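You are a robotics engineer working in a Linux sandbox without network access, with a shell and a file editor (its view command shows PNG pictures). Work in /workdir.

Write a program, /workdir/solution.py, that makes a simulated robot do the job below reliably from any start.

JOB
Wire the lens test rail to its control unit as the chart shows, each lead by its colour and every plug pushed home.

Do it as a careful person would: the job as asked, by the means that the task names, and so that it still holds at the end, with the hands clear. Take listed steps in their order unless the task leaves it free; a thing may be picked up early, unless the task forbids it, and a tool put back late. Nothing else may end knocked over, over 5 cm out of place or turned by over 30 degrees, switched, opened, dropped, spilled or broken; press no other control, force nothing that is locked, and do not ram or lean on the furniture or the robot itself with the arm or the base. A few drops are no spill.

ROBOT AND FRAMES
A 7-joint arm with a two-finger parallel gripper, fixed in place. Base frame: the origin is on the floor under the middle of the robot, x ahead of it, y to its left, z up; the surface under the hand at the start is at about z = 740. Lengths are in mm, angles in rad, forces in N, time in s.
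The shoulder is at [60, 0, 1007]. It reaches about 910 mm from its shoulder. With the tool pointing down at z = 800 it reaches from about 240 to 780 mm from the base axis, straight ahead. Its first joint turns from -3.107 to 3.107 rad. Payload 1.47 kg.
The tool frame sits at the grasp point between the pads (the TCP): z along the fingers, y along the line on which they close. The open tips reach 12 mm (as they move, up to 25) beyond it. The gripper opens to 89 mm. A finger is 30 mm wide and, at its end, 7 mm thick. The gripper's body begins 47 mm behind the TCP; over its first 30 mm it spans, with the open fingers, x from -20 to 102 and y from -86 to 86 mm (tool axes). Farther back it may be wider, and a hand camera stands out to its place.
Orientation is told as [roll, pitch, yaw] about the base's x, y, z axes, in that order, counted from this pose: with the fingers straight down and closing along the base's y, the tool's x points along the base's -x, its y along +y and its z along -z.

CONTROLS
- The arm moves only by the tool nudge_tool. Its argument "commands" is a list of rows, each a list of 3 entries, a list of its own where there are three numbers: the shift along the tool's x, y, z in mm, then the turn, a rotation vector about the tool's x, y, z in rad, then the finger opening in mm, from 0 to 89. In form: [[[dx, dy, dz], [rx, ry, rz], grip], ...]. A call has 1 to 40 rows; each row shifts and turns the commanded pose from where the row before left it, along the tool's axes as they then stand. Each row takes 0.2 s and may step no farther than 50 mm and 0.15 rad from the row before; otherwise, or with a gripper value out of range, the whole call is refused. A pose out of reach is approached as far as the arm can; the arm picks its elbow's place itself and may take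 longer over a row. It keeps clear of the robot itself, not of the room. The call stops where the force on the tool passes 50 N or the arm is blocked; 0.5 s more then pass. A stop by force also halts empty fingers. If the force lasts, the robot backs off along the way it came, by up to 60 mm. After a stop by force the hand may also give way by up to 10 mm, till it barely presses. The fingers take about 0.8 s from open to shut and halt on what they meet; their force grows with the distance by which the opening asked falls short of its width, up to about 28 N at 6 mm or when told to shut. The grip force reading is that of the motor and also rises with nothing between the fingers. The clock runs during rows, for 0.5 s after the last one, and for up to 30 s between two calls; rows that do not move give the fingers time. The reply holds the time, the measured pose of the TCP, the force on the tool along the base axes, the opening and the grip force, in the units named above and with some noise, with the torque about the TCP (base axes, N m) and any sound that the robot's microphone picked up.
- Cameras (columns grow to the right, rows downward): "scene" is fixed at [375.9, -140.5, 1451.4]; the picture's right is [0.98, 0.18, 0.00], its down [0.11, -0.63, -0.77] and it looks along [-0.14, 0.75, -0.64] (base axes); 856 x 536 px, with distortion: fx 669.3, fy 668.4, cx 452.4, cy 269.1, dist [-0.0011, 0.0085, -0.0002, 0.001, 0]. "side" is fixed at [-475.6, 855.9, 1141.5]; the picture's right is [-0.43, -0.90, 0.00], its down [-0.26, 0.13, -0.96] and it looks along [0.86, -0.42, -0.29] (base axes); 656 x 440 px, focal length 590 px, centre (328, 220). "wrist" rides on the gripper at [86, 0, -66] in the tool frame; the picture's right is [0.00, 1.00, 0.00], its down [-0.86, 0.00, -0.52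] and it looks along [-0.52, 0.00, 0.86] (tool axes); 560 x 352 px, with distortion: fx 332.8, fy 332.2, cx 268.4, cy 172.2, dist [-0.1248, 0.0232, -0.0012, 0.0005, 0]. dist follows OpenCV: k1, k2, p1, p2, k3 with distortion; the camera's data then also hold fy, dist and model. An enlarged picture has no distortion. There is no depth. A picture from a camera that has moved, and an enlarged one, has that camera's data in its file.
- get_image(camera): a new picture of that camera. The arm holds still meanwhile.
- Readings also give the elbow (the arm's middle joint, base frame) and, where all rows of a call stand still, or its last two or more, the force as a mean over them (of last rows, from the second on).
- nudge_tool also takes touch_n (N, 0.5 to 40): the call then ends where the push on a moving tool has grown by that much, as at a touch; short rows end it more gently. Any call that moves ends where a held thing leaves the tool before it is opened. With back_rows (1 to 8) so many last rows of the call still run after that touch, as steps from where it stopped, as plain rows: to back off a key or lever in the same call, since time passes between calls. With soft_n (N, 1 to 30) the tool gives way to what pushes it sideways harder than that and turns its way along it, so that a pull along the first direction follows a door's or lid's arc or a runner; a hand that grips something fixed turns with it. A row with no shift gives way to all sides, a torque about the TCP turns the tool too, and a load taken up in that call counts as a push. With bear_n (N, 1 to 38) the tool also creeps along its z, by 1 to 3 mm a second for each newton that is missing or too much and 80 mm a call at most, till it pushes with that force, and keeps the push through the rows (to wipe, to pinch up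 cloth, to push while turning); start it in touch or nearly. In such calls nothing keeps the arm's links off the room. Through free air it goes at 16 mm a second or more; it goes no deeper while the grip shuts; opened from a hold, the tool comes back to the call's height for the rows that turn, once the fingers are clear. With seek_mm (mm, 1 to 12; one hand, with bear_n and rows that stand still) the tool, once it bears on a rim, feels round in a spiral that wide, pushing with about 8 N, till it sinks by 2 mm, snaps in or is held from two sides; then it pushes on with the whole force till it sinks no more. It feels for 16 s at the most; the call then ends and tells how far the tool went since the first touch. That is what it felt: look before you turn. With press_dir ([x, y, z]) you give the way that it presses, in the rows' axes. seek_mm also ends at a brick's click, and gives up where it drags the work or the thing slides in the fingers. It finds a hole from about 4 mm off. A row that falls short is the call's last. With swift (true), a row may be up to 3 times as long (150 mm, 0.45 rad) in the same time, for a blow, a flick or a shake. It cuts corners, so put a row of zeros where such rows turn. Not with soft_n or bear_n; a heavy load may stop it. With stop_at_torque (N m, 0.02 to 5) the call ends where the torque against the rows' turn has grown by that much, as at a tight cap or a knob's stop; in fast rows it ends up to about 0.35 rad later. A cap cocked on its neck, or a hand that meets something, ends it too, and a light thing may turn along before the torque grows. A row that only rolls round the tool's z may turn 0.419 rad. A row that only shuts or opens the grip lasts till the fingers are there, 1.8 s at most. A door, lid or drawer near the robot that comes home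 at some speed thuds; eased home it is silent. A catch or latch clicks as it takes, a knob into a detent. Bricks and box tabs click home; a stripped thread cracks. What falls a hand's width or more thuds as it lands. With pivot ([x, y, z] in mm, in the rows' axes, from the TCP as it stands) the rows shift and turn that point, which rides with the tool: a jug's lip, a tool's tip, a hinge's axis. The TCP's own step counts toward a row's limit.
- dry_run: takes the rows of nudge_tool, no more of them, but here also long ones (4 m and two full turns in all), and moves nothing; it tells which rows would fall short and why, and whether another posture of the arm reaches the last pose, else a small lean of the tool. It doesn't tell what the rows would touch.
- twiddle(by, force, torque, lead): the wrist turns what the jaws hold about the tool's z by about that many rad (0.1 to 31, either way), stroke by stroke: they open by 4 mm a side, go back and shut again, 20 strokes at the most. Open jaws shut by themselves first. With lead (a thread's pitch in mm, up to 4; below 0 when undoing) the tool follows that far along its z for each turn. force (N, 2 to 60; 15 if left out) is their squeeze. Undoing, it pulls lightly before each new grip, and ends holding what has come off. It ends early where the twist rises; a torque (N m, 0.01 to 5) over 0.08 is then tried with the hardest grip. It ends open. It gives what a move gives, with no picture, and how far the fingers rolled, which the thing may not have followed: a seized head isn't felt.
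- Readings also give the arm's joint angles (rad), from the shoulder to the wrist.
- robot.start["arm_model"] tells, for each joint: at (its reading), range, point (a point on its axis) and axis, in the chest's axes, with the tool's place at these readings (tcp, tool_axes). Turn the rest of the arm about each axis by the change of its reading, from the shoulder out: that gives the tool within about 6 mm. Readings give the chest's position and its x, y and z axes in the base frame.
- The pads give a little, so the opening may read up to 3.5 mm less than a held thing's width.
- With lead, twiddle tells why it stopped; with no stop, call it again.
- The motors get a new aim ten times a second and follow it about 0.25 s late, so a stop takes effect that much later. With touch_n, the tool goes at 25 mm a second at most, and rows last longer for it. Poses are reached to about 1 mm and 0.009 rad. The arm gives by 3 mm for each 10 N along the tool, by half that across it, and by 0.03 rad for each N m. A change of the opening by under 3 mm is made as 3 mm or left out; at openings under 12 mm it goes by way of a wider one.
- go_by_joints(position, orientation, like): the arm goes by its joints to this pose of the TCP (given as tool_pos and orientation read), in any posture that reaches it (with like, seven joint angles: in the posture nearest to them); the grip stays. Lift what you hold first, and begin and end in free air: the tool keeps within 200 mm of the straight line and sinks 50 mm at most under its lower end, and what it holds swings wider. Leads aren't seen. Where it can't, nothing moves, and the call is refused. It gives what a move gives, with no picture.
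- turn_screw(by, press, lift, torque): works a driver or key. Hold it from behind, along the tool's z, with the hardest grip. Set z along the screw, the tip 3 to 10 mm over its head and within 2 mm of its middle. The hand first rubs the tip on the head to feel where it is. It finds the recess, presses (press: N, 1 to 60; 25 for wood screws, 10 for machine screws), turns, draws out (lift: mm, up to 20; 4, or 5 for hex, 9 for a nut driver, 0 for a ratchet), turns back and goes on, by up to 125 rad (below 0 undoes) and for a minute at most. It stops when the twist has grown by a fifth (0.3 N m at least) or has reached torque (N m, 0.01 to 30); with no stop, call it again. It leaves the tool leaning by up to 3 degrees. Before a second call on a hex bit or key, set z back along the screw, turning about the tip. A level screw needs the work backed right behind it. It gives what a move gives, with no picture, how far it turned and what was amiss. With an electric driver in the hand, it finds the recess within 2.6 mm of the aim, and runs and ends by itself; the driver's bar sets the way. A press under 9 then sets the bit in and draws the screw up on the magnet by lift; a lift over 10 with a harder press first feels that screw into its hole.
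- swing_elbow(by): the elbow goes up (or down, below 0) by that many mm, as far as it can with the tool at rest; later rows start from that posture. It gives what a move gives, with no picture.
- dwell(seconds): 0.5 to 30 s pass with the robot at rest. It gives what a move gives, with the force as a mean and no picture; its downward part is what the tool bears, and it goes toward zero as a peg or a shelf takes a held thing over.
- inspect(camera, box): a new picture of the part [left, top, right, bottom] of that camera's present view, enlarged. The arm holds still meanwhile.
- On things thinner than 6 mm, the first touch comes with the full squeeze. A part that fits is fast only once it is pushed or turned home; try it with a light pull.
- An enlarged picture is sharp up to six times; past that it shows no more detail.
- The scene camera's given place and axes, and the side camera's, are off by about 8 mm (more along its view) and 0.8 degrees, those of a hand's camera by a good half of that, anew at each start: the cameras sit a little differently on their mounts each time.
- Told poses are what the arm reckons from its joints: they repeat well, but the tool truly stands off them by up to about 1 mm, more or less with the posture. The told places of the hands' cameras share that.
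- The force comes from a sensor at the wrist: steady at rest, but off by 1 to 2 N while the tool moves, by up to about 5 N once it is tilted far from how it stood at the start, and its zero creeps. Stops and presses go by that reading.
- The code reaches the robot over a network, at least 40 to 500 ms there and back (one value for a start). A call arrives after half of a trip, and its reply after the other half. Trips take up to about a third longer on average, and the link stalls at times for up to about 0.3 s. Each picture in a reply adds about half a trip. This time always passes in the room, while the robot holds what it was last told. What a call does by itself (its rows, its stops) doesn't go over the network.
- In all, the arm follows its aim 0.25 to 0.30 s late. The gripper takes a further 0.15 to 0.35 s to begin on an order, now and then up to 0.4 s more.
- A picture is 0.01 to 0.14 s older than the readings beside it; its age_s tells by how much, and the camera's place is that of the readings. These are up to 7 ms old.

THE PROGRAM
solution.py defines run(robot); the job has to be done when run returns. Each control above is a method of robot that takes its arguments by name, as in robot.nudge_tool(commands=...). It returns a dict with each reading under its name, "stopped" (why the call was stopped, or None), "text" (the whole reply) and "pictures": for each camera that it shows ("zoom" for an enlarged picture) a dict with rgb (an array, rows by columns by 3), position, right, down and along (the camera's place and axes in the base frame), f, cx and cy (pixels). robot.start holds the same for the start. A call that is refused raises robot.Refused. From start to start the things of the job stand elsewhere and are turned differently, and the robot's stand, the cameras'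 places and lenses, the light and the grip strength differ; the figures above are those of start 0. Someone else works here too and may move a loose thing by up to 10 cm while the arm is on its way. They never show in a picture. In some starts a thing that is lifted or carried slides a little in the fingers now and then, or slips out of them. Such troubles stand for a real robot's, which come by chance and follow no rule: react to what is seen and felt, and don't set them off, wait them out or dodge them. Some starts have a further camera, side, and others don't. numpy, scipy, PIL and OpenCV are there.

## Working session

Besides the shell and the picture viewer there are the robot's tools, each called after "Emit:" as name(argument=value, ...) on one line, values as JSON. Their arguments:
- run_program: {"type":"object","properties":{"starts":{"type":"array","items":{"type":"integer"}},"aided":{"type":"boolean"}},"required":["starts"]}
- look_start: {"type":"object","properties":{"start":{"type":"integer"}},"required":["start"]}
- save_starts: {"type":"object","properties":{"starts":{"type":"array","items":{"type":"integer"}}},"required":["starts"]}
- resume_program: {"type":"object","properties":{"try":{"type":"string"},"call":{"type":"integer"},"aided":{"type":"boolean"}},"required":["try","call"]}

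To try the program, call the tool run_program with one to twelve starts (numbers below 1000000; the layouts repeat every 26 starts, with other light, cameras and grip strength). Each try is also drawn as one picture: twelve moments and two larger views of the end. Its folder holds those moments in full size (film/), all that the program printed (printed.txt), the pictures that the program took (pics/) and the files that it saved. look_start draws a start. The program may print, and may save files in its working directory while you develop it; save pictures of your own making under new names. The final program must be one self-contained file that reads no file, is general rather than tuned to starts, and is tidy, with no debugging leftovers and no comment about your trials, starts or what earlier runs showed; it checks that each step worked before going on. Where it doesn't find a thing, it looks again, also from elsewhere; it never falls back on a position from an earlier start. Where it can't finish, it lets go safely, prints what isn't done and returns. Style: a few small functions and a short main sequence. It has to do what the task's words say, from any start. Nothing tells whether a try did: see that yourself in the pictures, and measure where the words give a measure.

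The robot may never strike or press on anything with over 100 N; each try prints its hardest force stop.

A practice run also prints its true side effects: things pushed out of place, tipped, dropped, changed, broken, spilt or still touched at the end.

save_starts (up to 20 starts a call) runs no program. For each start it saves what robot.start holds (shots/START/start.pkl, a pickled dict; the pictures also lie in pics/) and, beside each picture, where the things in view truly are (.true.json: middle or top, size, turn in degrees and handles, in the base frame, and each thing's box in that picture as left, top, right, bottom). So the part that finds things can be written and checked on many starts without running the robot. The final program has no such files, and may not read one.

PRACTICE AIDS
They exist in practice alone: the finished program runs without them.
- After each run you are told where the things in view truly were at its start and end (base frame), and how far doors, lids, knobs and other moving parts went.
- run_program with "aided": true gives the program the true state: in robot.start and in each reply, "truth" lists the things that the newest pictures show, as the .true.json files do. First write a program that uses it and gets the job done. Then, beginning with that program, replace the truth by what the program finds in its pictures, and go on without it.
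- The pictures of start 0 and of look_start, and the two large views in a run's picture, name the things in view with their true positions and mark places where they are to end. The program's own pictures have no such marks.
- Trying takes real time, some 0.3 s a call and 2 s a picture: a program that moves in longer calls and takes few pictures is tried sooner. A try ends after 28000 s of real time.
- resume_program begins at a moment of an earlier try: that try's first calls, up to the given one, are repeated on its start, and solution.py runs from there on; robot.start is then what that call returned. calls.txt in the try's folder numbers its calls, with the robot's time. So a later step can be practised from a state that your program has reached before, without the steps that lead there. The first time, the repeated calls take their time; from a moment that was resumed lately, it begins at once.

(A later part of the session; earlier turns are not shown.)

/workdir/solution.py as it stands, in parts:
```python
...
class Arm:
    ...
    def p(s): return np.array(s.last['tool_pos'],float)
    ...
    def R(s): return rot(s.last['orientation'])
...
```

Emit:
resume_program(try="007_start0", call=51)

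```text
start 0: the program ran to its end; ended at 274 s after 95 calls; force stops 0; side effects: tr white lead b is still touched; picture: runs/009_start0/film.png
truly, at the start (base frame, mm): yellow lead middle [460.0, 331.0, 742.0]; yellow plug middle [348.0, 441.0, 746.0], turned 37.0 degrees; yellow plug middle [386.0, 470.0, 746.0], turned 37.0 degrees; red lead middle [131.0, 649.0, 743.0]; red plug middle [255.0, 551.0, 746.0], turned -125.0 degrees; red plug middle [277.0, 593.0, 746.0], turned -116.0 degrees; white lead middle [346.0, 304.0, 742.0]; white plug middle [216.0, 393.0, 745.0], turned 47.0 degrees; white plug middle [249.0, 428.0, 745.0], turned 47.0 degrees; blue lead middle [74.0, 612.0, 743.0]; blue plug middle [160.0, 476.0, 746.0], turned -138.0 degrees; blue plug middle [196.0, 510.0, 746.0], turned -138.0 degrees
truly, at the end (base frame, mm): yellow lead middle [460.0, 331.0, 742.0]; yellow plug middle [348.0, 441.0, 746.0], turned 37.0 degrees; yellow plug middle [386.0, 470.0, 746.0], turned 37.0 degrees; red lead middle [131.0, 649.0, 743.0]; red plug middle [255.0, 551.0, 746.0], turned -125.0 degrees; red plug middle [277.0, 593.0, 746.0], turned -116.0 degrees; white lead middle [259.0, 418.0, 760.0]; white plug middle [286.0, 604.0, 788.0], turned -45.0 degrees; white plug middle [433.0, 435.0, 788.0], turned -45.0 degrees; blue lead middle [74.0, 612.0, 743.0]; blue plug middle [160.0, 476.0, 746.0], turned -138.0 degrees; blue plug middle [196.0, 510.0, 746.0], turned -138.0 degrees; sealed test slide pack middle [859.0, 520.0, 770.0], turned -54.0 degrees
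02 -0.001  0.001] 148.4  [] []
  push pos [-0.1 -0.   0.1] f [  0.9 -19.6   8.6] [-0.004 -0.014  0.   ] 152.3  [] ['heard']
=== (2, 0) {}
  pre pos [  2.7 -12.4  -0.2] f [-0.2 -0.2  0. ] [-0.002 -0.002  0.   ] 161.7  [] []
  push pos [ 0.3  0.2 -0.7] f [ -0.5 -18.1   7.5] [ 0.001 -0.014 -0.004] 165.7  [] ['heard']
=== (0, 2) {}
  pre pos [ -0.8 -12.    1.9] f [-0.1 -0.1 -0.2] [ 0.004 -0.002  0.005] 175.0  [] []
  push pos [-0.2  0.3 -0.3] f [  1.2 -18.1   4.1] [ 0.001 -0.022  0.003] 178.9  [] ['heard']
=== (0, -2) {}
  pre pos [ -0.2 -12.   -2. ] f [-0.1 -0.1 -0.1] [-0.003 -0.002  0.003] 188.3  [] []
  push pos [ 0.1  0.4 -0.6] f [  1.6 -17.2   7.9] [-0.001 -0.016 -0.004] 192.2  [] ['heard']
=== (-2.7, 0) {}
  pre pos [ -2.5 -11.7  -0.7] f [ 0.1 -0.1 -0.5] [ 0.004 -0.001  0.002] 201.6  [] []
  push pos [-2.7 -8.5 -2.9] f [  0.4 -18.3   5.3] [ 0.003 -0.021 -0.002] 205.5  [] []
=== (0, 2.7) {}
  pre pos [  0.5 -11.8   2.4] f [ 0.   0.  -0.2] [-0.006  0.003  0.005] 213.3  [] []
  push pos [ 0.2  0.7 -0.3] f [  0.4 -18.    4.4] [-0.006 -0.018  0.003] 217.2  [] ['heard']
=== (0, -2.7) {}
  pre pos [ -0.4 -12.2  -2.3] f [ 0.   0.  -0.3] [-0.001 -0.004  0.003] 226.6  [] []
  push pos [ 0.1  0.8 -0.9] f [  1.8 -18.6   9.7] [-0.003 -0.018  0.003] 230.5  [] ['heard']
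=== (0, 0) {}
  pre pos [  0.2 -11.6  -0.2] f [ 0.4 -0.2 -0.2] [-0.    -0.004  0.001] 239.8  [] []
  push pos [-0.   0.8 -0.7] f [  0.9 -17.8   7.2] [-0.001 -0.021  0.002] 243.8  [] ['heard']
=== (3, 0) {'seek_mm': 4, 'pivot': [27.513269777109873, 4.956912690331465e-18, 28.392833599002373]}
  pre pos [  3.  -11.5  -0. ] f [ 0.2 -0.4  0. ] [0.003 0.001 0.001] 253.2  [] []
  push pos [ 0.3  0.8 -0.5] f [-0.1 -1.3 -0.2] [-0.002 -0.029 -0.002] 259.0 stopped in row 15: it sank and bears again, or is held from two sides; the commanded pose is now the measured one ['heard: snap', 'stopped in row 15: it sank and bears again, or is held from two sides; the commanded pose is now the measured one'] ['heard']
=== (0, 3) {'seek_mm': 4, 'pivot': [27.513269777109873, 4.956912690331465e-18, 28.392833599002373]}
  pre pos [  0.3 -11.9   2.9] f [-0.1 -0.1 -0.2] [ 0.002 -0.002 -0.002] 266.8  [] []
  push pos [0.5 0.9 0.1] f [-0.1 -1.6 -0.8] [ 0.002 -0.025  0.   ] 270.3 stopped in row 13: it sank and bears again, or is held from two sides; the commanded pose is now the measured one ['heard: snap', 'stopped in row 13: it sank and bears again, or is held from two sides; the commanded pose is now the measured one'] ['heard']
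```

Emit:
resume_program(try="007_start0", call=86)

```text
start 0: the program ran to its end; ended at 356 s after 94 calls; force stops 0; side effects: tr blue lead a is still touched; picture: runs/010_start0/film.png
truly, at the start (base frame, mm): yellow lead middle [460.0, 331.0, 742.0]; yellow plug middle [348.0, 441.0, 746.0], turned 37.0 degrees; yellow plug middle [386.0, 470.0, 746.0], turned 37.0 degrees; red lead middle [131.0, 649.0, 743.0]; red plug middle [255.0, 551.0, 746.0], turned -125.0 degrees; red plug middle [277.0, 593.0, 746.0], turned -116.0 degrees; white lead middle [346.0, 304.0, 742.0]; white plug middle [216.0, 393.0, 745.0], turned 47.0 degrees; white plug middle [249.0, 428.0, 745.0], turned 47.0 degrees; blue lead middle [74.0, 612.0, 743.0]; blue plug middle [160.0, 476.0, 746.0], turned -138.0 degrees; blue plug middle [196.0, 510.0, 746.0], turned -138.0 degrees
truly, at the end (base frame, mm): yellow lead middle [460.0, 331.0, 742.0]; yellow plug middle [348.0, 441.0, 746.0], turned 37.0 degrees; yellow plug middle [386.0, 470.0, 746.0], turned 37.0 degrees; red lead middle [129.0, 644.0, 743.0]; red plug middle [256.0, 552.0, 747.0], turned -117.0 degrees; red plug middle [277.0, 593.0, 747.0], turned -116.0 degrees; white lead middle [262.0, 427.0, 757.0]; white plug middle [286.0, 604.0, 788.0], turned -45.0 degrees; white plug middle [443.0, 447.0, 788.0], turned -45.0 degrees; blue lead middle [254.0, 465.0, 754.0]; blue plug middle [468.0, 391.0, 795.0], turned -43.0 degrees; blue plug middle [210.0, 508.0, 747.0], turned -178.0 degrees; sealed test slide pack middle [859.0, 520.0, 770.0], turned -54.0 degrees
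.2   7.8] [-0.003 -0.018 -0.002] 185.2  [] ['heard']
=== (0, 1.3) {}
  pre pos [  0.6 -17.6   1.8] f [-0.  -0.3  0.1] [ 0.002  0.    -0.002] 196.2  [] []
  push pos [ 0.3  0.  -0.1] f [ -0.5 -20.6   6.9] [-0.002 -0.021 -0.002] 200.2  [] ['heard']
=== (0, -1.3) {}
  pre pos [ -0.3 -16.   -1. ] f [ 0.1 -0.1 -0.3] [0.002 0.002 0.   ] 211.1  [] []
  push pos [ 0.1 -8.3 -2.7] f [ -0.  -10.5   3.6] [ 0.002 -0.011  0.   ] 215.0  [] []
=== (2, 0) {}
  pre pos [  2.2 -16.6   0.1] f [-0.1 -0.4 -0.2] [0.004 0.    0.001] 222.8  [] []
  push pos [ 0.3 -5.7 -2.9] f [ -1.5 -17.7   4.4] [-0.001 -0.023 -0.008] 226.8  [] []
=== (0, 2) {}
  pre pos [ -0.4 -16.8   2.4] f [-0.1  0.1 -0.4] [-0.     0.001  0.   ] 236.1  [] []
  push pos [ -0.8 -12.9  -0.1] f [  0.1 -19.3   5.5] [ 0.    -0.016 -0.001] 240.1  [] []
=== (0, -2) {}
  pre pos [  0.5 -17.5  -1.7] f [ 0.1  0.4 -0.1] [-0.004  0.003 -0.001] 247.8  [] []
  push pos [ 0.2 -5.8 -3.9] f [  0.6 -17.    4.5] [-0.003 -0.018  0.   ] 251.8  [] []
=== (-2.7, 0) {}
  pre pos [ -2.6 -16.5  -0.1] f [-0.3  0.1  0. ] [ 0.    -0.002 -0.003] 261.2  [] []
  push pos [ -2.6 -12.5  -1.8] f [  0.4 -18.8   5.3] [ 0.001 -0.021 -0.004] 265.1  [] []
=== (0, 2.7) {}
  pre pos [ -0.2 -16.8   2.6] f [-0.1  0.1  0. ] [-0.003  0.001 -0.002] 272.9  [] []
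  push pos [  0.  -11.5  -0.4] f [  0.3 -17.5   4.2] [-0.003 -0.019 -0.002] 276.9  [] []
=== (0, -2.7) {}
  pre pos [ -0.3 -17.1  -2.2] f [-0.5  0.2 -0.4] [-0.002 -0.001 -0.002] 284.6  [] []
  push pos [ 0.1 -6.9 -5.3] f [  0.2 -18.    4. ] [-0.    -0.016  0.   ] 288.6  [] []
=== (0, 0) {}
  pre pos [ -0.3 -17.1   0.2] f [-0.1  0.2 -0.2] [0.003 0.    0.001] 297.9  [] []
  push pos [  0.  -10.7  -2.4] f [  0.2 -18.1   4.2] [-0.001 -0.018  0.002] 301.9  [] []
=== (3, 0) {'seek_mm': 4, 'pivot': [31.817308542170913, 7.710753073848946e-18, 27.271074487337025]}
  pre pos [  3.4 -17.   -0.6] f [ 0.1 -0.1  0.2] [ 0.006 -0.001  0.003] 309.6  [] []
  push pos [ 0.2 -6.6 -6.6] f [-0.4 -0.4 -0.6] [ 0.007 -0.015  0.001] 327.1 stopped in row 15: it sank and bears again, or is held from two sides; the commanded pose is now the measured one ['stopped in row 15: it sank and bears again, or is held from two sides; the commanded pose is now the measured one'] []
=== (0, 3) {'seek_mm': 4, 'pivot': [31.817308542170913, 7.710753073848946e-18, 27.271074487337025]}
  pre pos [ -0.2 -16.9   3.7] f [-0.1  0.2 -0.1] [-0.  0.  0.] 334.9  [] []
  push pos [ -1.1 -10.1   2.9] f [-1.8 -9.3  0.7] [ 0.001 -0.011 -0.004] 352.9  [] []
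```

```bash
cd /workdir; for r in 009 010; do cut -c1-130 runs/${r}_start0/printed.txt | head -14; done
```

```text
  start pos [  0.7 -11.1   0.1] f [ 0.3 -0.3 -0.3] [-0.     0.     0.002] 93.1  [] []
=== (0, 0) {}
  pre pos [  0.1 -12.1  -0.2] f [-0.1  0.4  0. ] [-0.     0.     0.002] 97.8  [] []
  push pos [ 0.2 -0.3  0.1] f [  0.7 -19.3   9. ] [-0.002 -0.013  0.   ] 101.7  [] ['heard']
  stiff pos [ 0.2 -0.3  0.1] f [ -1.3 -18.1   8.6] [ 0.001 -0.013 -0.004] 103.3  [] []
  stiff pos [ 0.2 -0.3  0.1] f [  0.6 -19.2   8.7] [-0.002 -0.013  0.   ] 104.8  [] []
  stiff pos [ 0.2 -0.2  0.1] f [  1.1 -15.    5. ] [-0.002 -0.014  0.002] 106.4  [] []
  stiff pos [ 0.3 -0.2  0.1] f [  0.6 -18.3   7.2] [-0.002 -0.014  0.   ] 107.9  [] []
  stiff pos [ 0.3 -0.2  0.1] f [  0.9 -13.4   6.7] [-0.002 -0.009  0.002] 109.5  [] []
  stiff pos [ 0.3 -0.3  0.1] f [  1.1 -15.8   6.8] [-0.002 -0.013  0.002] 111.0  [] []
  ease pos [ 0.2 -0.3  0.1] f [-0.6 -0.4 -0.5] [-0.    -0.001  0.001] 114.0  [] []
=== (1.3, 0) {}
  pre pos [  1.1 -12.1  -0.1] f [-0.4 -0.2  0. ] [-0.    -0.001  0.001] 121.8  [] []
  push pos [ 0.3 -0.   0.3] f [ -0.3 -16.7   6.9] [-0.    -0.015  0.001] 125.7  [] ['heard']
  start pos [ -0.3 -18.8   0.5] f [-0.1 -0.1 -0.3] [ 0.002  0.    -0.001] 150.9  [] []
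=== (0, 0) {}
  pre pos [ -0.1 -17.   -0. ] f [-0.1 -0.1 -0.2] [ 0.002  0.    -0.001] 155.6  [] []
  push pos [ 0.4 -0.2 -0. ] f [  0.2 -17.2   7.9] [-0.004 -0.013  0.   ] 159.6  [] ['heard']
  stiff pos [ 0.4 -0.2 -0. ] f [ -1.9 -16.    7.7] [-0.001 -0.013 -0.004] 161.1  [] []
  stiff pos [ 0.3 -0.2 -0. ] f [  0.2 -16.8   7.9] [-0.003 -0.013  0.   ] 162.7  [] []
  stiff pos [ 0.4 -0.2 -0. ] f [  0.4 -14.6   5. ] [-0.005 -0.014  0.   ] 164.2  [] []
  stiff pos [ 0.4 -0.2  0. ] f [  0.4 -16.8   8. ] [-0.005 -0.012 -0.001] 165.8  [] []
  stiff pos [ 0.3 -0.2 -0.1] f [  0.1 -13.2   6.5] [-0.004 -0.011 -0.001] 167.4  [] []
  stiff pos [ 0.4 -0.2 -0.1] f [  0.2 -16.4   8. ] [-0.005 -0.012 -0.001] 168.9  [] []
  ease pos [ 0.4 -0.3 -0.1] f [ 0.4 -3.7  1.2] [-0.005 -0.004  0.   ] 171.9  [] []
=== (1.3, 0) {}
  pre pos [  1.9 -16.7   0.6] f [-0.1  0.1 -0.3] [-0.003 -0.001  0.   ] 181.2  [] []
  push pos [ 0.1 -0.  -0.6] f [ -1.7 -18.2   7.8] [-0.003 -0.018 -0.002] 185.2  [] ['heard']
```

```bash
mkdir -p /workdir/src; cd /workdir/src; cat > a_base.py <<'E'
"""Wires the lens test rail to its control unit. Lengths in mm, angles in rad, forces in N."""
from collections import namedtuple
from itertools import product

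import cv2
import numpy as np
from scipy.optimize import least_squares
from scipy.spatial.transform import Rotation

# The chart: each lead's colour and the two sockets that it joins.
CHART = {"yellow": ("WHEEL", "PORT 1"), "red": ("LAMP", "PORT 2"),
         "white": ("CAMERA", "PORT 3"), "blue": ("MOTOR", "PORT 4")}

# The rig's frame: origin on the bench under PORT 1, x into the sockets' face, y to the left, z up.
# Each socket: its y and half the width and height of its opening.
SOCKETS = {"LAMP": (333, 3.3, 3.3), "WHEEL": (259, 3.3, 3.3), "MOTOR": (185, 2.25, 2.25),
           "CAMERA": (111, 6.55, 2.8), "PORT 1": (0, 3.3, 3.3), "PORT 2": (-56, 3.3, 3.3),
           "PORT 3": (-112, 6.55, 2.8), "PORT 4": (-168, 2.25, 2.25)}
SOCKET_HEIGHT = 48.0
BENCH_HEIGHT = 740.0
# How the rig looks from afar: boxes (x, y and z ranges) and their colours.
PALE, BENCH, NAVY = (200, 200, 195), (40, 95, 100), (35, 70, 100)
RIG_LOOKS = [((8, 8), (-190, 22), (98, 98), PALE), ((122, 122), (-190, 22), (98, 98), PALE),
             ((0, 0), (-190, 22), (14, 90), PALE), ((0, 0), (91, 131), (38, 68), PALE),
             ((0, 0), (165, 205), (38, 68), (105, 105, 115)), ((0, 0), (239, 279), (38, 68), (50, 50, 55)),
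             ((0, 0), (313, 353), (38, 68), NAVY), ((10, 10), (313, 353), (80, 115), NAVY),
             ((-25, -12), (-220, 380), (0, 0), BENCH), ((-10, 40), (-240, -225), (0, 0), BENCH),
             ((-10, 30), (400, 410), (0, 0), BENCH)]

SHOULDER = np.array([60.0, 0.0, 1007.0])
LENS = np.array([86.0, 0.0, -66.0])
X, Y, Z = np.eye(3)


class Trouble(Exception):
    """A step did not work."""


# ---------------------------------------------------------------- geometry

def turned(vector):
    return Rotation.from_rotvec(vector).as_matrix()


def wrapped(angle):
    return (angle + np.pi) % (2 * np.pi) - np.pi


def bearing(vector):
    return np.arctan2(vector[1], vector[0])


class Pose(namedtuple("Pose", "p R")):
    """A place and its axes. pose(points) takes points out of that frame, pose.local(points) into it."""

    def __call__(self, points):
        return np.asarray(points, float) @ self.R.T + self.p

    def local(self, points):
        return (np.asarray(points, float) - self.p) @ self.R

    def shifted(self, by):
        return Pose(self.p + by, self.R)

    @property
    def heading(self):
        return bearing(self.R[:, 0])


def level(place, heading):
    return Pose(np.array(place, float), turned(Z * heading))


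def hand_axes(heading, lean=0.0, roll=0.0):
    """Fingers down and the hand camera towards heading; lean tips the fingers that way, roll to its left."""
    return turned(Z * heading) @ turned(X * roll) @ turned(-Y * lean) @ np.diag([1.0, -1.0, -1.0])


def lattice(ranges, step):
    """Evenly spread points in the box with these ranges."""
    return np.array(list(product(*[np.linspace(a, b, int(np.ceil((b - a) / step)) + 1) for a, b in ranges])))


class View:
    """A picture with its camera."""

    def __init__(self, data, mount_error=np.zeros(6)):
        self.data, self.rgb = data, data["rgb"]
        axes = np.array([data["right"], data["down"], data["along"]], float).T
        self.camera = Pose(data["position"] + axes @ mount_error[:3], axes @ turned(mount_error[3:]))

    def pixels(self, points):
        c = self.camera.local(points)
        return c[..., :2] / np.maximum(c[..., 2:], 1) * self.data["f"] + (self.data["cx"], self.data["cy"])

    def shows(self, points, margin=0):
        at = self.pixels(points)
        return np.all((at >= margin) & (at <= np.array(self.rgb.shape[1::-1]) - 1 - margin), axis=-1)

    def sample(self, points, image=None):
        """The picture's values at a two-dimensional array of points in space."""
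        image = self.rgb if image is None else image
        return cv2.remap(image.astype(np.float32), self.pixels(points).astype(np.float32), None, cv2.INTER_LINEAR)


def sheet(pose, xs, ys):
    """Points in the xy plane of pose; rows follow ys and columns xs."""
    x, y = np.meshgrid(xs, ys)
    return pose(np.dstack([x, y, 0 * x]))


# ---------------------------------------------------------------- the arm

class Arm:
    def __init__(self, robot):
        self.robot, self.reading, self.opening = robot, robot.start, 89.0
        self.mount_error = np.zeros(6)
        self.wrist = robot.start["pictures"]["wrist"]
        self.lens_axes = self.pose.R.T @ View(self.wrist).camera.R

    @property
    def pose(self):
        axes = Rotation.from_euler("xyz", self.reading["orientation"]).as_matrix() @ np.diag([-1.0, 1.0, -1.0])
        return Pose(np.array(self.reading["tool_pos"], float), axes)

    @property
    def force(self):
        return np.array(self.reading["contact_force"], float)

    def send(self, steps, **options):
        """Runs (shift, turn) steps in the tool's axes; tells whether all of them ran."""
        rows = [[list(map(float, shift)), list(map(float, turn)), float(self.opening)] for shift, turn in steps]
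        for first in range(0, len(rows), 40):
            self.reading = self.robot.nudge_tool(commands=rows[first:first + 40], **options)
            if self.reading["stopped"]:
                return False
        return True

    def hold(self, rows=2, **options):
        return self.send([(0 * X, 0 * X)] * rows, **options)

    def grip(self, opening):
        self.opening = opening
        self.hold(1)
        return self.reading["width"]

    def swing(self, goal):
        """The turn about the vertical that leads to goal within the range of the last joint."""
        now = self.pose
        out, goal_out = bearing(now.p - SHOULDER), bearing(goal.p - SHOULDER)
        joint = -self.reading["joint angles"][6]
        twist = joint + wrapped(now.heading - out - joint)
        goal_twist = twist + wrapped(goal.heading - goal_out - twist)
        if abs(goal_twist) > max(np.pi + 0.3, abs(twist) + 0.05):
            goal_twist = wrapped(goal_twist)
        return goal_twist - twist + wrapped(goal_out - out)

    def move(self, goal, step=40.0, **options):
        """Goes straight to goal; tells whether it got there without a stop."""
        start, swing = self.pose, self.swing(goal)
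        tilt = Rotation.from_matrix(start.R.T @ turned(-Z * swing) @ goal.R).as_rotvec()
        turn = (abs(swing) + np.linalg.norm(tilt)) / min(0.14, 0.04 + step / 300)
        count = int(np.ceil(max(np.linalg.norm(goal.p - start.p) / step, turn, 1)))
        axes = [turned(Z * swing * t) @ start.R @ turned(tilt * t) for t in np.linspace(0, 1, count + 1)]
        steps = [(a.T @ (goal.p - start.p) / count, Rotation.from_matrix(a.T @ b).as_rotvec())
                 for a, b in zip(axes, axes[1:])]
        return self.send(steps + [(0 * X, 0 * X)], **options)

    def raise_elbow(self, place):
        """Goes to place through free air, into the posture with the elbow up and the wrist in mid range."""
        out = bearing(place - SHOULDER)
        self.reading = self.robot.go_by_joints(position=list(map(float, place)),
                                               orientation=[0.0, 0.0, float(wrapped(out + np.pi))],
                                               like=[float(out), 0.0, 0.0, 1.9, 0.0, 1.2, 0.0])

    def aim(self, target, axes, distance, angle):
        """Puts the hand camera at distance from target, seeing it at that angle from the tool's z."""
        self.move(Pose(target - axes @ (distance * np.array([-np.sin(angle), 0, np.cos(angle)]) + LENS), axes))

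    def photograph(self, points=None):
        """An undistorted picture from the hand camera, enlarged to the given points."""
        size = np.array(self.wrist["rgb"].shape[1::-1])
        low, high = 0 * size, size
        if points is not None:
            c = Pose(self.pose(LENS), self.pose.R @ self.lens_axes).local(points)
            at = np.clip(c[:, :2] / np.maximum(c[:, 2:], 1), -1, 1)
            at *= 1 + self.wrist.get("dist", [0])[0] * (at ** 2).sum(1, keepdims=True)
            at = at * self.wrist["f"] + (self.wrist["cx"], self.wrist["cy"])
            low, high = np.clip(at.min(0), 0, size - 40), np.clip(at.max(0), 40, size)
        reply = self.robot.inspect(camera="wrist", box=[int(v) for v in (*low, *high)])
        return View(reply["pictures"]["zoom"], self.mount_error)

E
cat > b_rig.py <<'E'

# ---------------------------------------------------------------- finding the rig

def rough_rig(view, near=None):
    """The rig's pose that best fits the picture's colours, and how well (1 is perfect)."""
    parts = [(lattice(box, 24), colour) for *box, colour in RIG_LOOKS]
    points = np.vstack([p for p, _ in parts])
    colours = np.log(np.vstack([np.tile(colour, (len(p), 1)) for p, colour in parts]))
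    colours = (colours - colours.mean(0)).ravel()
    image = np.log(cv2.GaussianBlur(view.rgb.astype(np.float32), (0, 0), 1.5) + 8) - 4

    def scores(guesses):
        out = []
        for part in np.array_split(guesses, len(guesses) // 2000 + 1):
            axes = turned(part[:, 2:] * Z).transpose(0, 2, 1)
            seen = view.sample(points @ axes + (part * (1, 1, 0) + Z * BENCH_HEIGHT)[:, None], image)
            seen = (seen - seen.mean(1, keepdims=True)).reshape(len(part), -1)
            out.append(seen @ colours / (np.linalg.norm(seen, axis=1) + 1) / np.linalg.norm(colours))
        return np.concatenate(out)

    if near is None:
        places = [p for p in lattice([(-900, 900)] * 2, 20)
                  if 400 < np.hypot(*p) < 850 and view.shows([*p, BENCH_HEIGHT])]
        guesses = np.array([(*p, bearing(p) + a) for p in places for a in np.arange(-0.8, 0.81, 0.08)] or [0 * X])
    else:
        guesses = lattice([(-8, 8), (-8, 8), (-4, 4)], 1) * (10, 10, 0.035) + (*near.p[:2], near.heading)
    for step in (10, 5, 2.5, 1.2, 0.6):
        best = guesses[np.argsort(-scores(guesses))[:12]]
        guesses = (best[:, None] + lattice([(-1, 1)] * 3, 1) * (step, step, step / 250)).reshape(-1, 3)
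    fit = scores(guesses)
    x, y, heading = guesses[fit.argmax()]
    return level((x, y, BENCH_HEIGHT), heading), fit.max()


def socket_pose(rig, name):
    return Pose(rig((0, SOCKETS[name][0], SOCKET_HEIGHT)), rig.R)


def spot_socket(view, rig, name, reach):
    """The pixel of a socket's dark opening within reach of its expected place, or None."""
    _, wide, high = SOCKETS[name]
    face = Pose(socket_pose(rig, name).p, rig.R @ np.column_stack([Y, Z, X]))
    step, half = 0.2, 9
    span = np.arange(-half - reach, half + reach + step / 2, step)
    points = sheet(face, span, span)
    grey = np.log(view.sample(points).mean(2) + 10)
    x, y = np.meshgrid(*[np.arange(-half, half + step / 2, step)] * 2)
    edge = np.hypot(x, y) - wide if wide == high else np.maximum(abs(x) - wide, abs(y) - high)
    rim = np.float32(edge > 0.1) * (edge < 0.9)
    core = np.float32(edge < -0.1) * (edge > -1.6)
    sectors = [rim * side for side in (x > abs(y), -x > abs(y), y > abs(x), -y > abs(x))]
    lifts = [cv2.matchTemplate(grey, np.float32(s / s.sum() - core / core.sum()), cv2.TM_CCORR) for s in sectors]
    score = np.mean(lifts, 0) * (np.min(lifts, 0) > 0.03)
    row, column = np.unravel_index(score.argmax(), score.shape)
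    place = points[row + len(x) // 2, column + len(x) // 2]
    return view.pixels(place) if score.max() > 0.12 and view.shows(place, 12) else None


def fit_rig(sightings, rig):
    """The rig's pose and the hand camera's mounting error from (picture, socket, pixel); also the misses."""
    def misses(x):
        out = []
        for data, name, pixel in sightings:
            view, place = View(data, x[4:]), socket_pose(level(x[:3], x[3]), name).p
            out.append((view.pixels(place) - pixel) * view.camera.local(place)[2] / data["f"])
        return np.array(out)

    def residuals(x):
        return np.r_[misses(x).ravel() / 0.3, (x[2] - BENCH_HEIGHT) / 4, x[4:7] / 6, x[7:] / 0.012]

    x = np.r_[rig.p, rig.heading, np.zeros(6)]
    for loss in ("soft_l1", "cauchy"):
        x = least_squares(residuals, x, loss=loss, x_scale="jac").x
    return level(x[:3], x[3]), x[4:], np.linalg.norm(misses(x), axis=1)


def photograph_sockets(arm, rig):
    """Pictures of the rail's and the unit's sockets, each from three sides."""
    views = []
    for side, y in ((1, -84), (1, 222), (0, 222), (0, -84), (-1, -84), (-1, 222)):
        axes = hand_axes(rig.heading + side * 1.2, 0.45 if side else 0.62, -side * 0.45)
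        arm.aim(rig((0, y, SOCKET_HEIGHT)), axes, 250, 0.3 if side else 0.17)
        views.append(arm.photograph(rig(lattice([(0, 0), (y - 130, y + 130), (25, 75)], 65))))
    return views


def measure_rig(arm, rig):
    """Fixes the rig's pose, and the hand camera's, from close pictures of the sockets."""
    pictures = [view.data for view in photograph_sockets(arm, rig)]
    error = arm.mount_error
    for reach in (16, 6, 2):
        sightings = [(data, name, spot_socket(View(data, error), rig, name, reach))
                     for data in pictures for name in SOCKETS if View(data, error).shows(socket_pose(rig, name).p)]
        sightings = [s for s in sightings if s[2] is not None]
        if len(sightings) < 10:
            raise Trouble("too few sockets seen")
        rig, error, misses = fit_rig(sightings, rig)
        print("fit", len(sightings), (misses < 0.7).sum(), np.median(misses).round(2), rig.p.round(2), round(np.degrees(rig.heading), 2), error.round(4)) #DEBUG
    if (misses < 0.7).sum() < 12:
        raise Trouble("the sockets seen do not fit the rig")
    arm.mount_error = error
    return rig


def find_rig(arm):
    """Finds the rig, by the scene camera's hint or else by looking around with the hand camera."""
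    hint, fit = rough_rig(View(arm.robot.start["pictures"]["scene"]))
    first = bearing(arm.pose.p - SHOULDER)
    bearings = [bearing(hint((0, 70, 0)) - SHOULDER)] * 2 * int(fit > 0.6) + [first + a for a in (0, -0.6, 0.6, -1.2, 1.2)]
    for out in bearings:
        try:
            place = level(SHOULDER + 75 * Z, out)((380, 0, 0))
            arm.raise_elbow(place)
            arm.move(Pose(place, hand_axes(out, 0.65)))
            rig, fit = rough_rig(arm.photograph())
            print("rough", hint.p.round(), np.degrees(hint.heading).round(1), rig.p.round(1), np.degrees(rig.heading).round(1), fit) #DEBUG
            if fit > 0.6:
                return measure_rig(arm, rig)
        except (Trouble, arm.robot.Refused) as trouble:
            print("Looking for the rig again:", trouble)
    raise Trouble("the rail and its control unit were not found")

E
cat > t1.py <<'E'

def run(robot):
    import time, pickle
    t0=time.time()
    arm=Arm(robot)
    rig=find_rig(arm)
    print(arm.reading['joint angles'],arm.reading['clock'],time.time()-t0)
    arm.move(arm.pose.shifted(Z*100))
    arm.aim(rig((-15,65,0)),hand_axes(rig.heading,0.1),400,0.1)
    ov=arm.photograph()
    print(arm.reading['joint angles'],arm.reading['clock'],time.time()-t0)
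    r=robot.get_image(camera='wrist')
    T=[t for t in r.get('truth',[]) if 'plug' in t['name']]
    for t in T: print(t['name'],rig.local(t['centre']).round(1),round(np.degrees(wrapped(np.radians(t['yaw']+90)-rig.heading))))
    close=[]
    for t in T[::2]:
        c=np.array(t['centre']); h=np.radians(t['yaw']+90)
        arm.aim(c,hand_axes(h,0.3),215,0.3)
        close.append((arm.photograph(level(c,h)(lattice([(-75,45),(-60,60),(0,0)],200))).data,t))
        print(arm.reading['joint angles'],arm.reading['stopped'])
    pickle.dump(dict(rig=(rig.p,rig.R),err=arm.mount_error,ov=ov.data,truth=T,close=close),open('data.pkl','wb'))
    print(time.time()-t0)
E
cat a_base.py b_rig.py t1.py > ../solution.py
```

```text
(no output)
```

Emit:
run_program(starts=[0,12], aided=true)

```text
start 0: the program crashed; ended at 147 s after 67 calls; force stops 0; side effects: none; picture: runs/011_start0/film.png
truly, at the start (base frame, mm): yellow lead middle [460.0, 331.0, 742.0]; yellow plug middle [348.0, 441.0, 746.0], turned 37.0 degrees; yellow plug middle [386.0, 470.0, 746.0], turned 37.0 degrees; red lead middle [131.0, 649.0, 743.0]; red plug middle [255.0, 551.0, 746.0], turned -125.0 degrees; red plug middle [277.0, 593.0, 746.0], turned -116.0 degrees; white lead middle [346.0, 304.0, 742.0]; white plug middle [216.0, 393.0, 745.0], turned 47.0 degrees; white plug middle [249.0, 428.0, 745.0], turned 47.0 degrees; blue lead middle [74.0, 612.0, 743.0]; blue plug middle [160.0, 476.0, 746.0], turned -138.0 degrees; blue plug middle [196.0, 510.0, 746.0], turned -138.0 degrees
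truly, at the end (base frame, mm): yellow lead middle [460.0, 331.0, 742.0]; yellow plug middle [348.0, 441.0, 746.0], turned 37.0 degrees; yellow plug middle [386.0, 470.0, 746.0], turned 37.0 degrees; red lead middle [131.0, 649.0, 743.0]; red plug middle [255.0, 551.0, 746.0], turned -125.0 degrees; red plug middle [277.0, 593.0, 746.0], turned -116.0 degrees; white lead middle [346.0, 304.0, 742.0]; white plug middle [216.0, 393.0, 745.0], turned 47.0 degrees; white plug middle [249.0, 428.0, 745.0], turned 47.0 degrees; blue lead middle [74.0, 612.0, 743.0]; blue plug middle [160.0, 476.0, 746.0], turned -138.0 degrees; blue plug middle [196.0, 510.0, 746.0], turned -138.0 degrees
rough [379. 534. 740.] 46.1 [383.7 540.  740. ] 43.0 0.7250571893622776
fit 12 4 1.41 [379.72 543.13 739.89] 40.58 [-2.2788e+00 -2.1685e+00  6.2561e+00 -1.0000e-04 -4.2000e-03  6.8200e-02]
fit 13 5 1.85 [379.49 542.95 740.55] 40.56 [-2.6366e+00 -1.6710e+00  6.4894e+00  2.2000e-03 -2.9000e-03  6.9300e-02]
fit 11 6 0.27 [379.2  542.65 741.54] 40.48 [ 1.20639e+01 -1.40790e+00  5.88300e+00  5.00000e-04 -6.17000e-02
  5.06000e-02]
Looking for the rig again: the sockets seen do not fit the rig
rough [379. 534. 740.] 46.1 [388.8 540.6 740. ] 45.0 0.7146565488240391
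fit 10 3 5.97 [384.79 530.67 770.78] 41.85 [ 1.3617e+00  6.7848e+00 -2.9115e+00  1.0000e-03 -1.1000e-03  4.0500e-02]
Looking for the rig again: too few sockets seen
rough [379. 534. 740.] 46.1 [383.1 541.9 740. ] 42.3 0.6739306128329857
fit 11 4 0.79 [379.54 542.96 740.57] 40.62 [ 2.42121e+01 -1.10410e+00  2.51650e+00 -3.70000e-03 -1.08900e-01
  3.16000e-02]
fit 13 6 1.33 [379.47 542.91 740.14] 40.66 [ 1.18786e+01 -1.43500e+00  6.32670e+00  1.30000e-03 -6.05000e-02
  4.81000e-02]
fit 11 6 0.18 [379.43 542.84 740.38] 40.63 [ 1.12739e+01 -1.72940e+00  6.02340e+00 -2.00000e-04 -5.83000e-02
  4.89000e-02]
Looking for the rig again: the sockets seen do not fit the rig
rough [379. 534. 740.] 46.1 [383.8 545.  740. ] 45.3 0.7304172782715945
Looking for the rig again: too few sockets seen
rough [379. 534. 740.] 46.1 [-261.3  280.7  740. ] 108.7 0.5691106977508773
rough [379. 534. 740.] 46.1 [568.1 -32.5 740. ] -47.4 0.5988499280476883
Looking for the rig again: it found no way there; nothing moved
Traceback (most recent call last):
  File "solution.py", line 320, in run
    rig=find_rig(arm)
  File "solution.py", line 313, in find_rig
    raise Trouble("the rail and its control unit were not found")
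<run_path>.Trouble: the rail and its control unit were not found

start 12: the program ran to its end; ended at 127 s after 60 calls; force stops 0; side effects: none; picture: runs/011_start12/film.png
truly, at the start (base frame, mm): yellow lead middle [568.0, 128.0, 743.0]; yellow plug middle [532.0, 281.0, 746.0], turned 5.0 degrees; yellow plug middle [580.0, 285.0, 746.0], turned 4.0 degrees; red lead middle [472.0, 539.0, 742.0]; red plug middle [482.0, 382.0, 746.0], turned -168.0 degrees; red plug middle [529.0, 392.0, 746.0], turned -168.0 degrees; white lead middle [397.0, 94.0, 742.0]; white plug middle [395.0, 252.0, 745.0], turned -8.0 degrees; white plug middle [442.0, 245.0, 745.0], turned -8.0 degrees; blue lead middle [347.0, 517.0, 740.0]; blue plug middle [386.0, 362.0, 746.0], turned -156.0 degrees; blue plug middle [430.0, 381.0, 746.0], turned -156.0 degrees
truly, at the end (base frame, mm): yellow lead middle [568.0, 128.0, 743.0]; yellow plug middle [532.0, 281.0, 746.0], turned 5.0 degrees; yellow plug middle [580.0, 285.0, 746.0], turned 4.0 degrees; red lead middle [472.0, 539.0, 742.0]; red plug middle [482.0, 382.0, 746.0], turned -168.0 degrees; red plug middle [529.0, 392.0, 746.0], turned -168.0 degrees; white lead middle [397.0, 94.0, 742.0]; white plug middle [395.0, 252.0, 745.0], turned -8.0 degrees; white plug middle [442.0, 245.0, 745.0], turned -8.0 degrees; blue lead middle [347.0, 517.0, 740.0]; blue plug middle [386.0, 362.0, 746.0], turned -156.0 degrees; blue plug middle [430.0, 381.0, 746.0], turned -156.0 degrees
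rough [569. 188. 740.] 2.0 [603.1 213.1 740. ] -1.5 0.7801326701883322
fit 10 3 4.02 [604.86 211.52 738.77] -2.2 [-8.3330e-01 -9.1020e-01  3.4708e+00  1.1000e-03  2.5000e-02 -5.3700e-02]
Looking for the rig again: too few sockets seen
rough [569. 188. 740.] 2.0 [603.1 213.1 740. ] -1.5 0.7808672861011069
fit 10 3 5.0 [604.68 211.52 739.39] -2.26 [-6.7520e-01 -8.0430e-01  2.5151e+00  4.0000e-04  2.3900e-02 -5.2600e-02]
Looking for the rig again: too few sockets seen
rough [569. 188. 740.] 2.0 [-76.9 434.4 740. ] 147.3 0.5660192275453332
rough [569. 188. 740.] 2.0 [595.  213.1 740. ] -0.2 0.6991762053841681
fit 20 20 0.18 [593.45 214.13 741.16] -0.0 [-3.0137e+00 -1.0604e+00 -3.0408e+00 -3.6000e-03  2.5000e-03 -1.8000e-03]
fit 20 20 0.17 [593.62 214.12 740.86] -0.0 [-2.9798e+00 -1.2055e+00 -2.7697e+00 -3.7000e-03  2.4000e-03 -1.9000e-03]
fit 20 20 0.18 [593.62 214.13 740.87] 0.0 [-3.2056e+00 -1.3266e+00 -2.8358e+00 -4.1000e-03  3.2000e-03 -1.7000e-03]
[1.171, 0.674, -0.209, 1.346, -0.55, 1.133, 2.557] 96.0 109.52572298049927
[0.723, 0.077, -0.138, 1.682, -0.049, 1.302, 0.599] 103.2 117.04421591758728
yellow plug [-61.6  66.9   5.1] 95
yellow plug [-13.6  70.9   5.1] 94
red plug [-111.6  167.9    5.1] -78
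red plug [-64.6 177.9   5.1] -78
white plug [-198.6   37.9    4.1] 82
white plug [-151.6   30.9    4.1] 82
blue plug [-207.6  147.9    5.1] -66
blue plug [-163.6  166.9    5.1] -66
[0.438, 0.255, -0.112, 2.044, 0.45, 0.819, -1.632] None
[1.299, 0.796, -0.599, 1.283, 0.169, 1.349, 2.121] None
[1.443, -0.497, -1.075, 2.674, -0.314, 0.578, -0.789] None
[1.286, 0.398, -0.272, 1.806, -0.159, 1.129, 2.258] None
140.61637139320374
```

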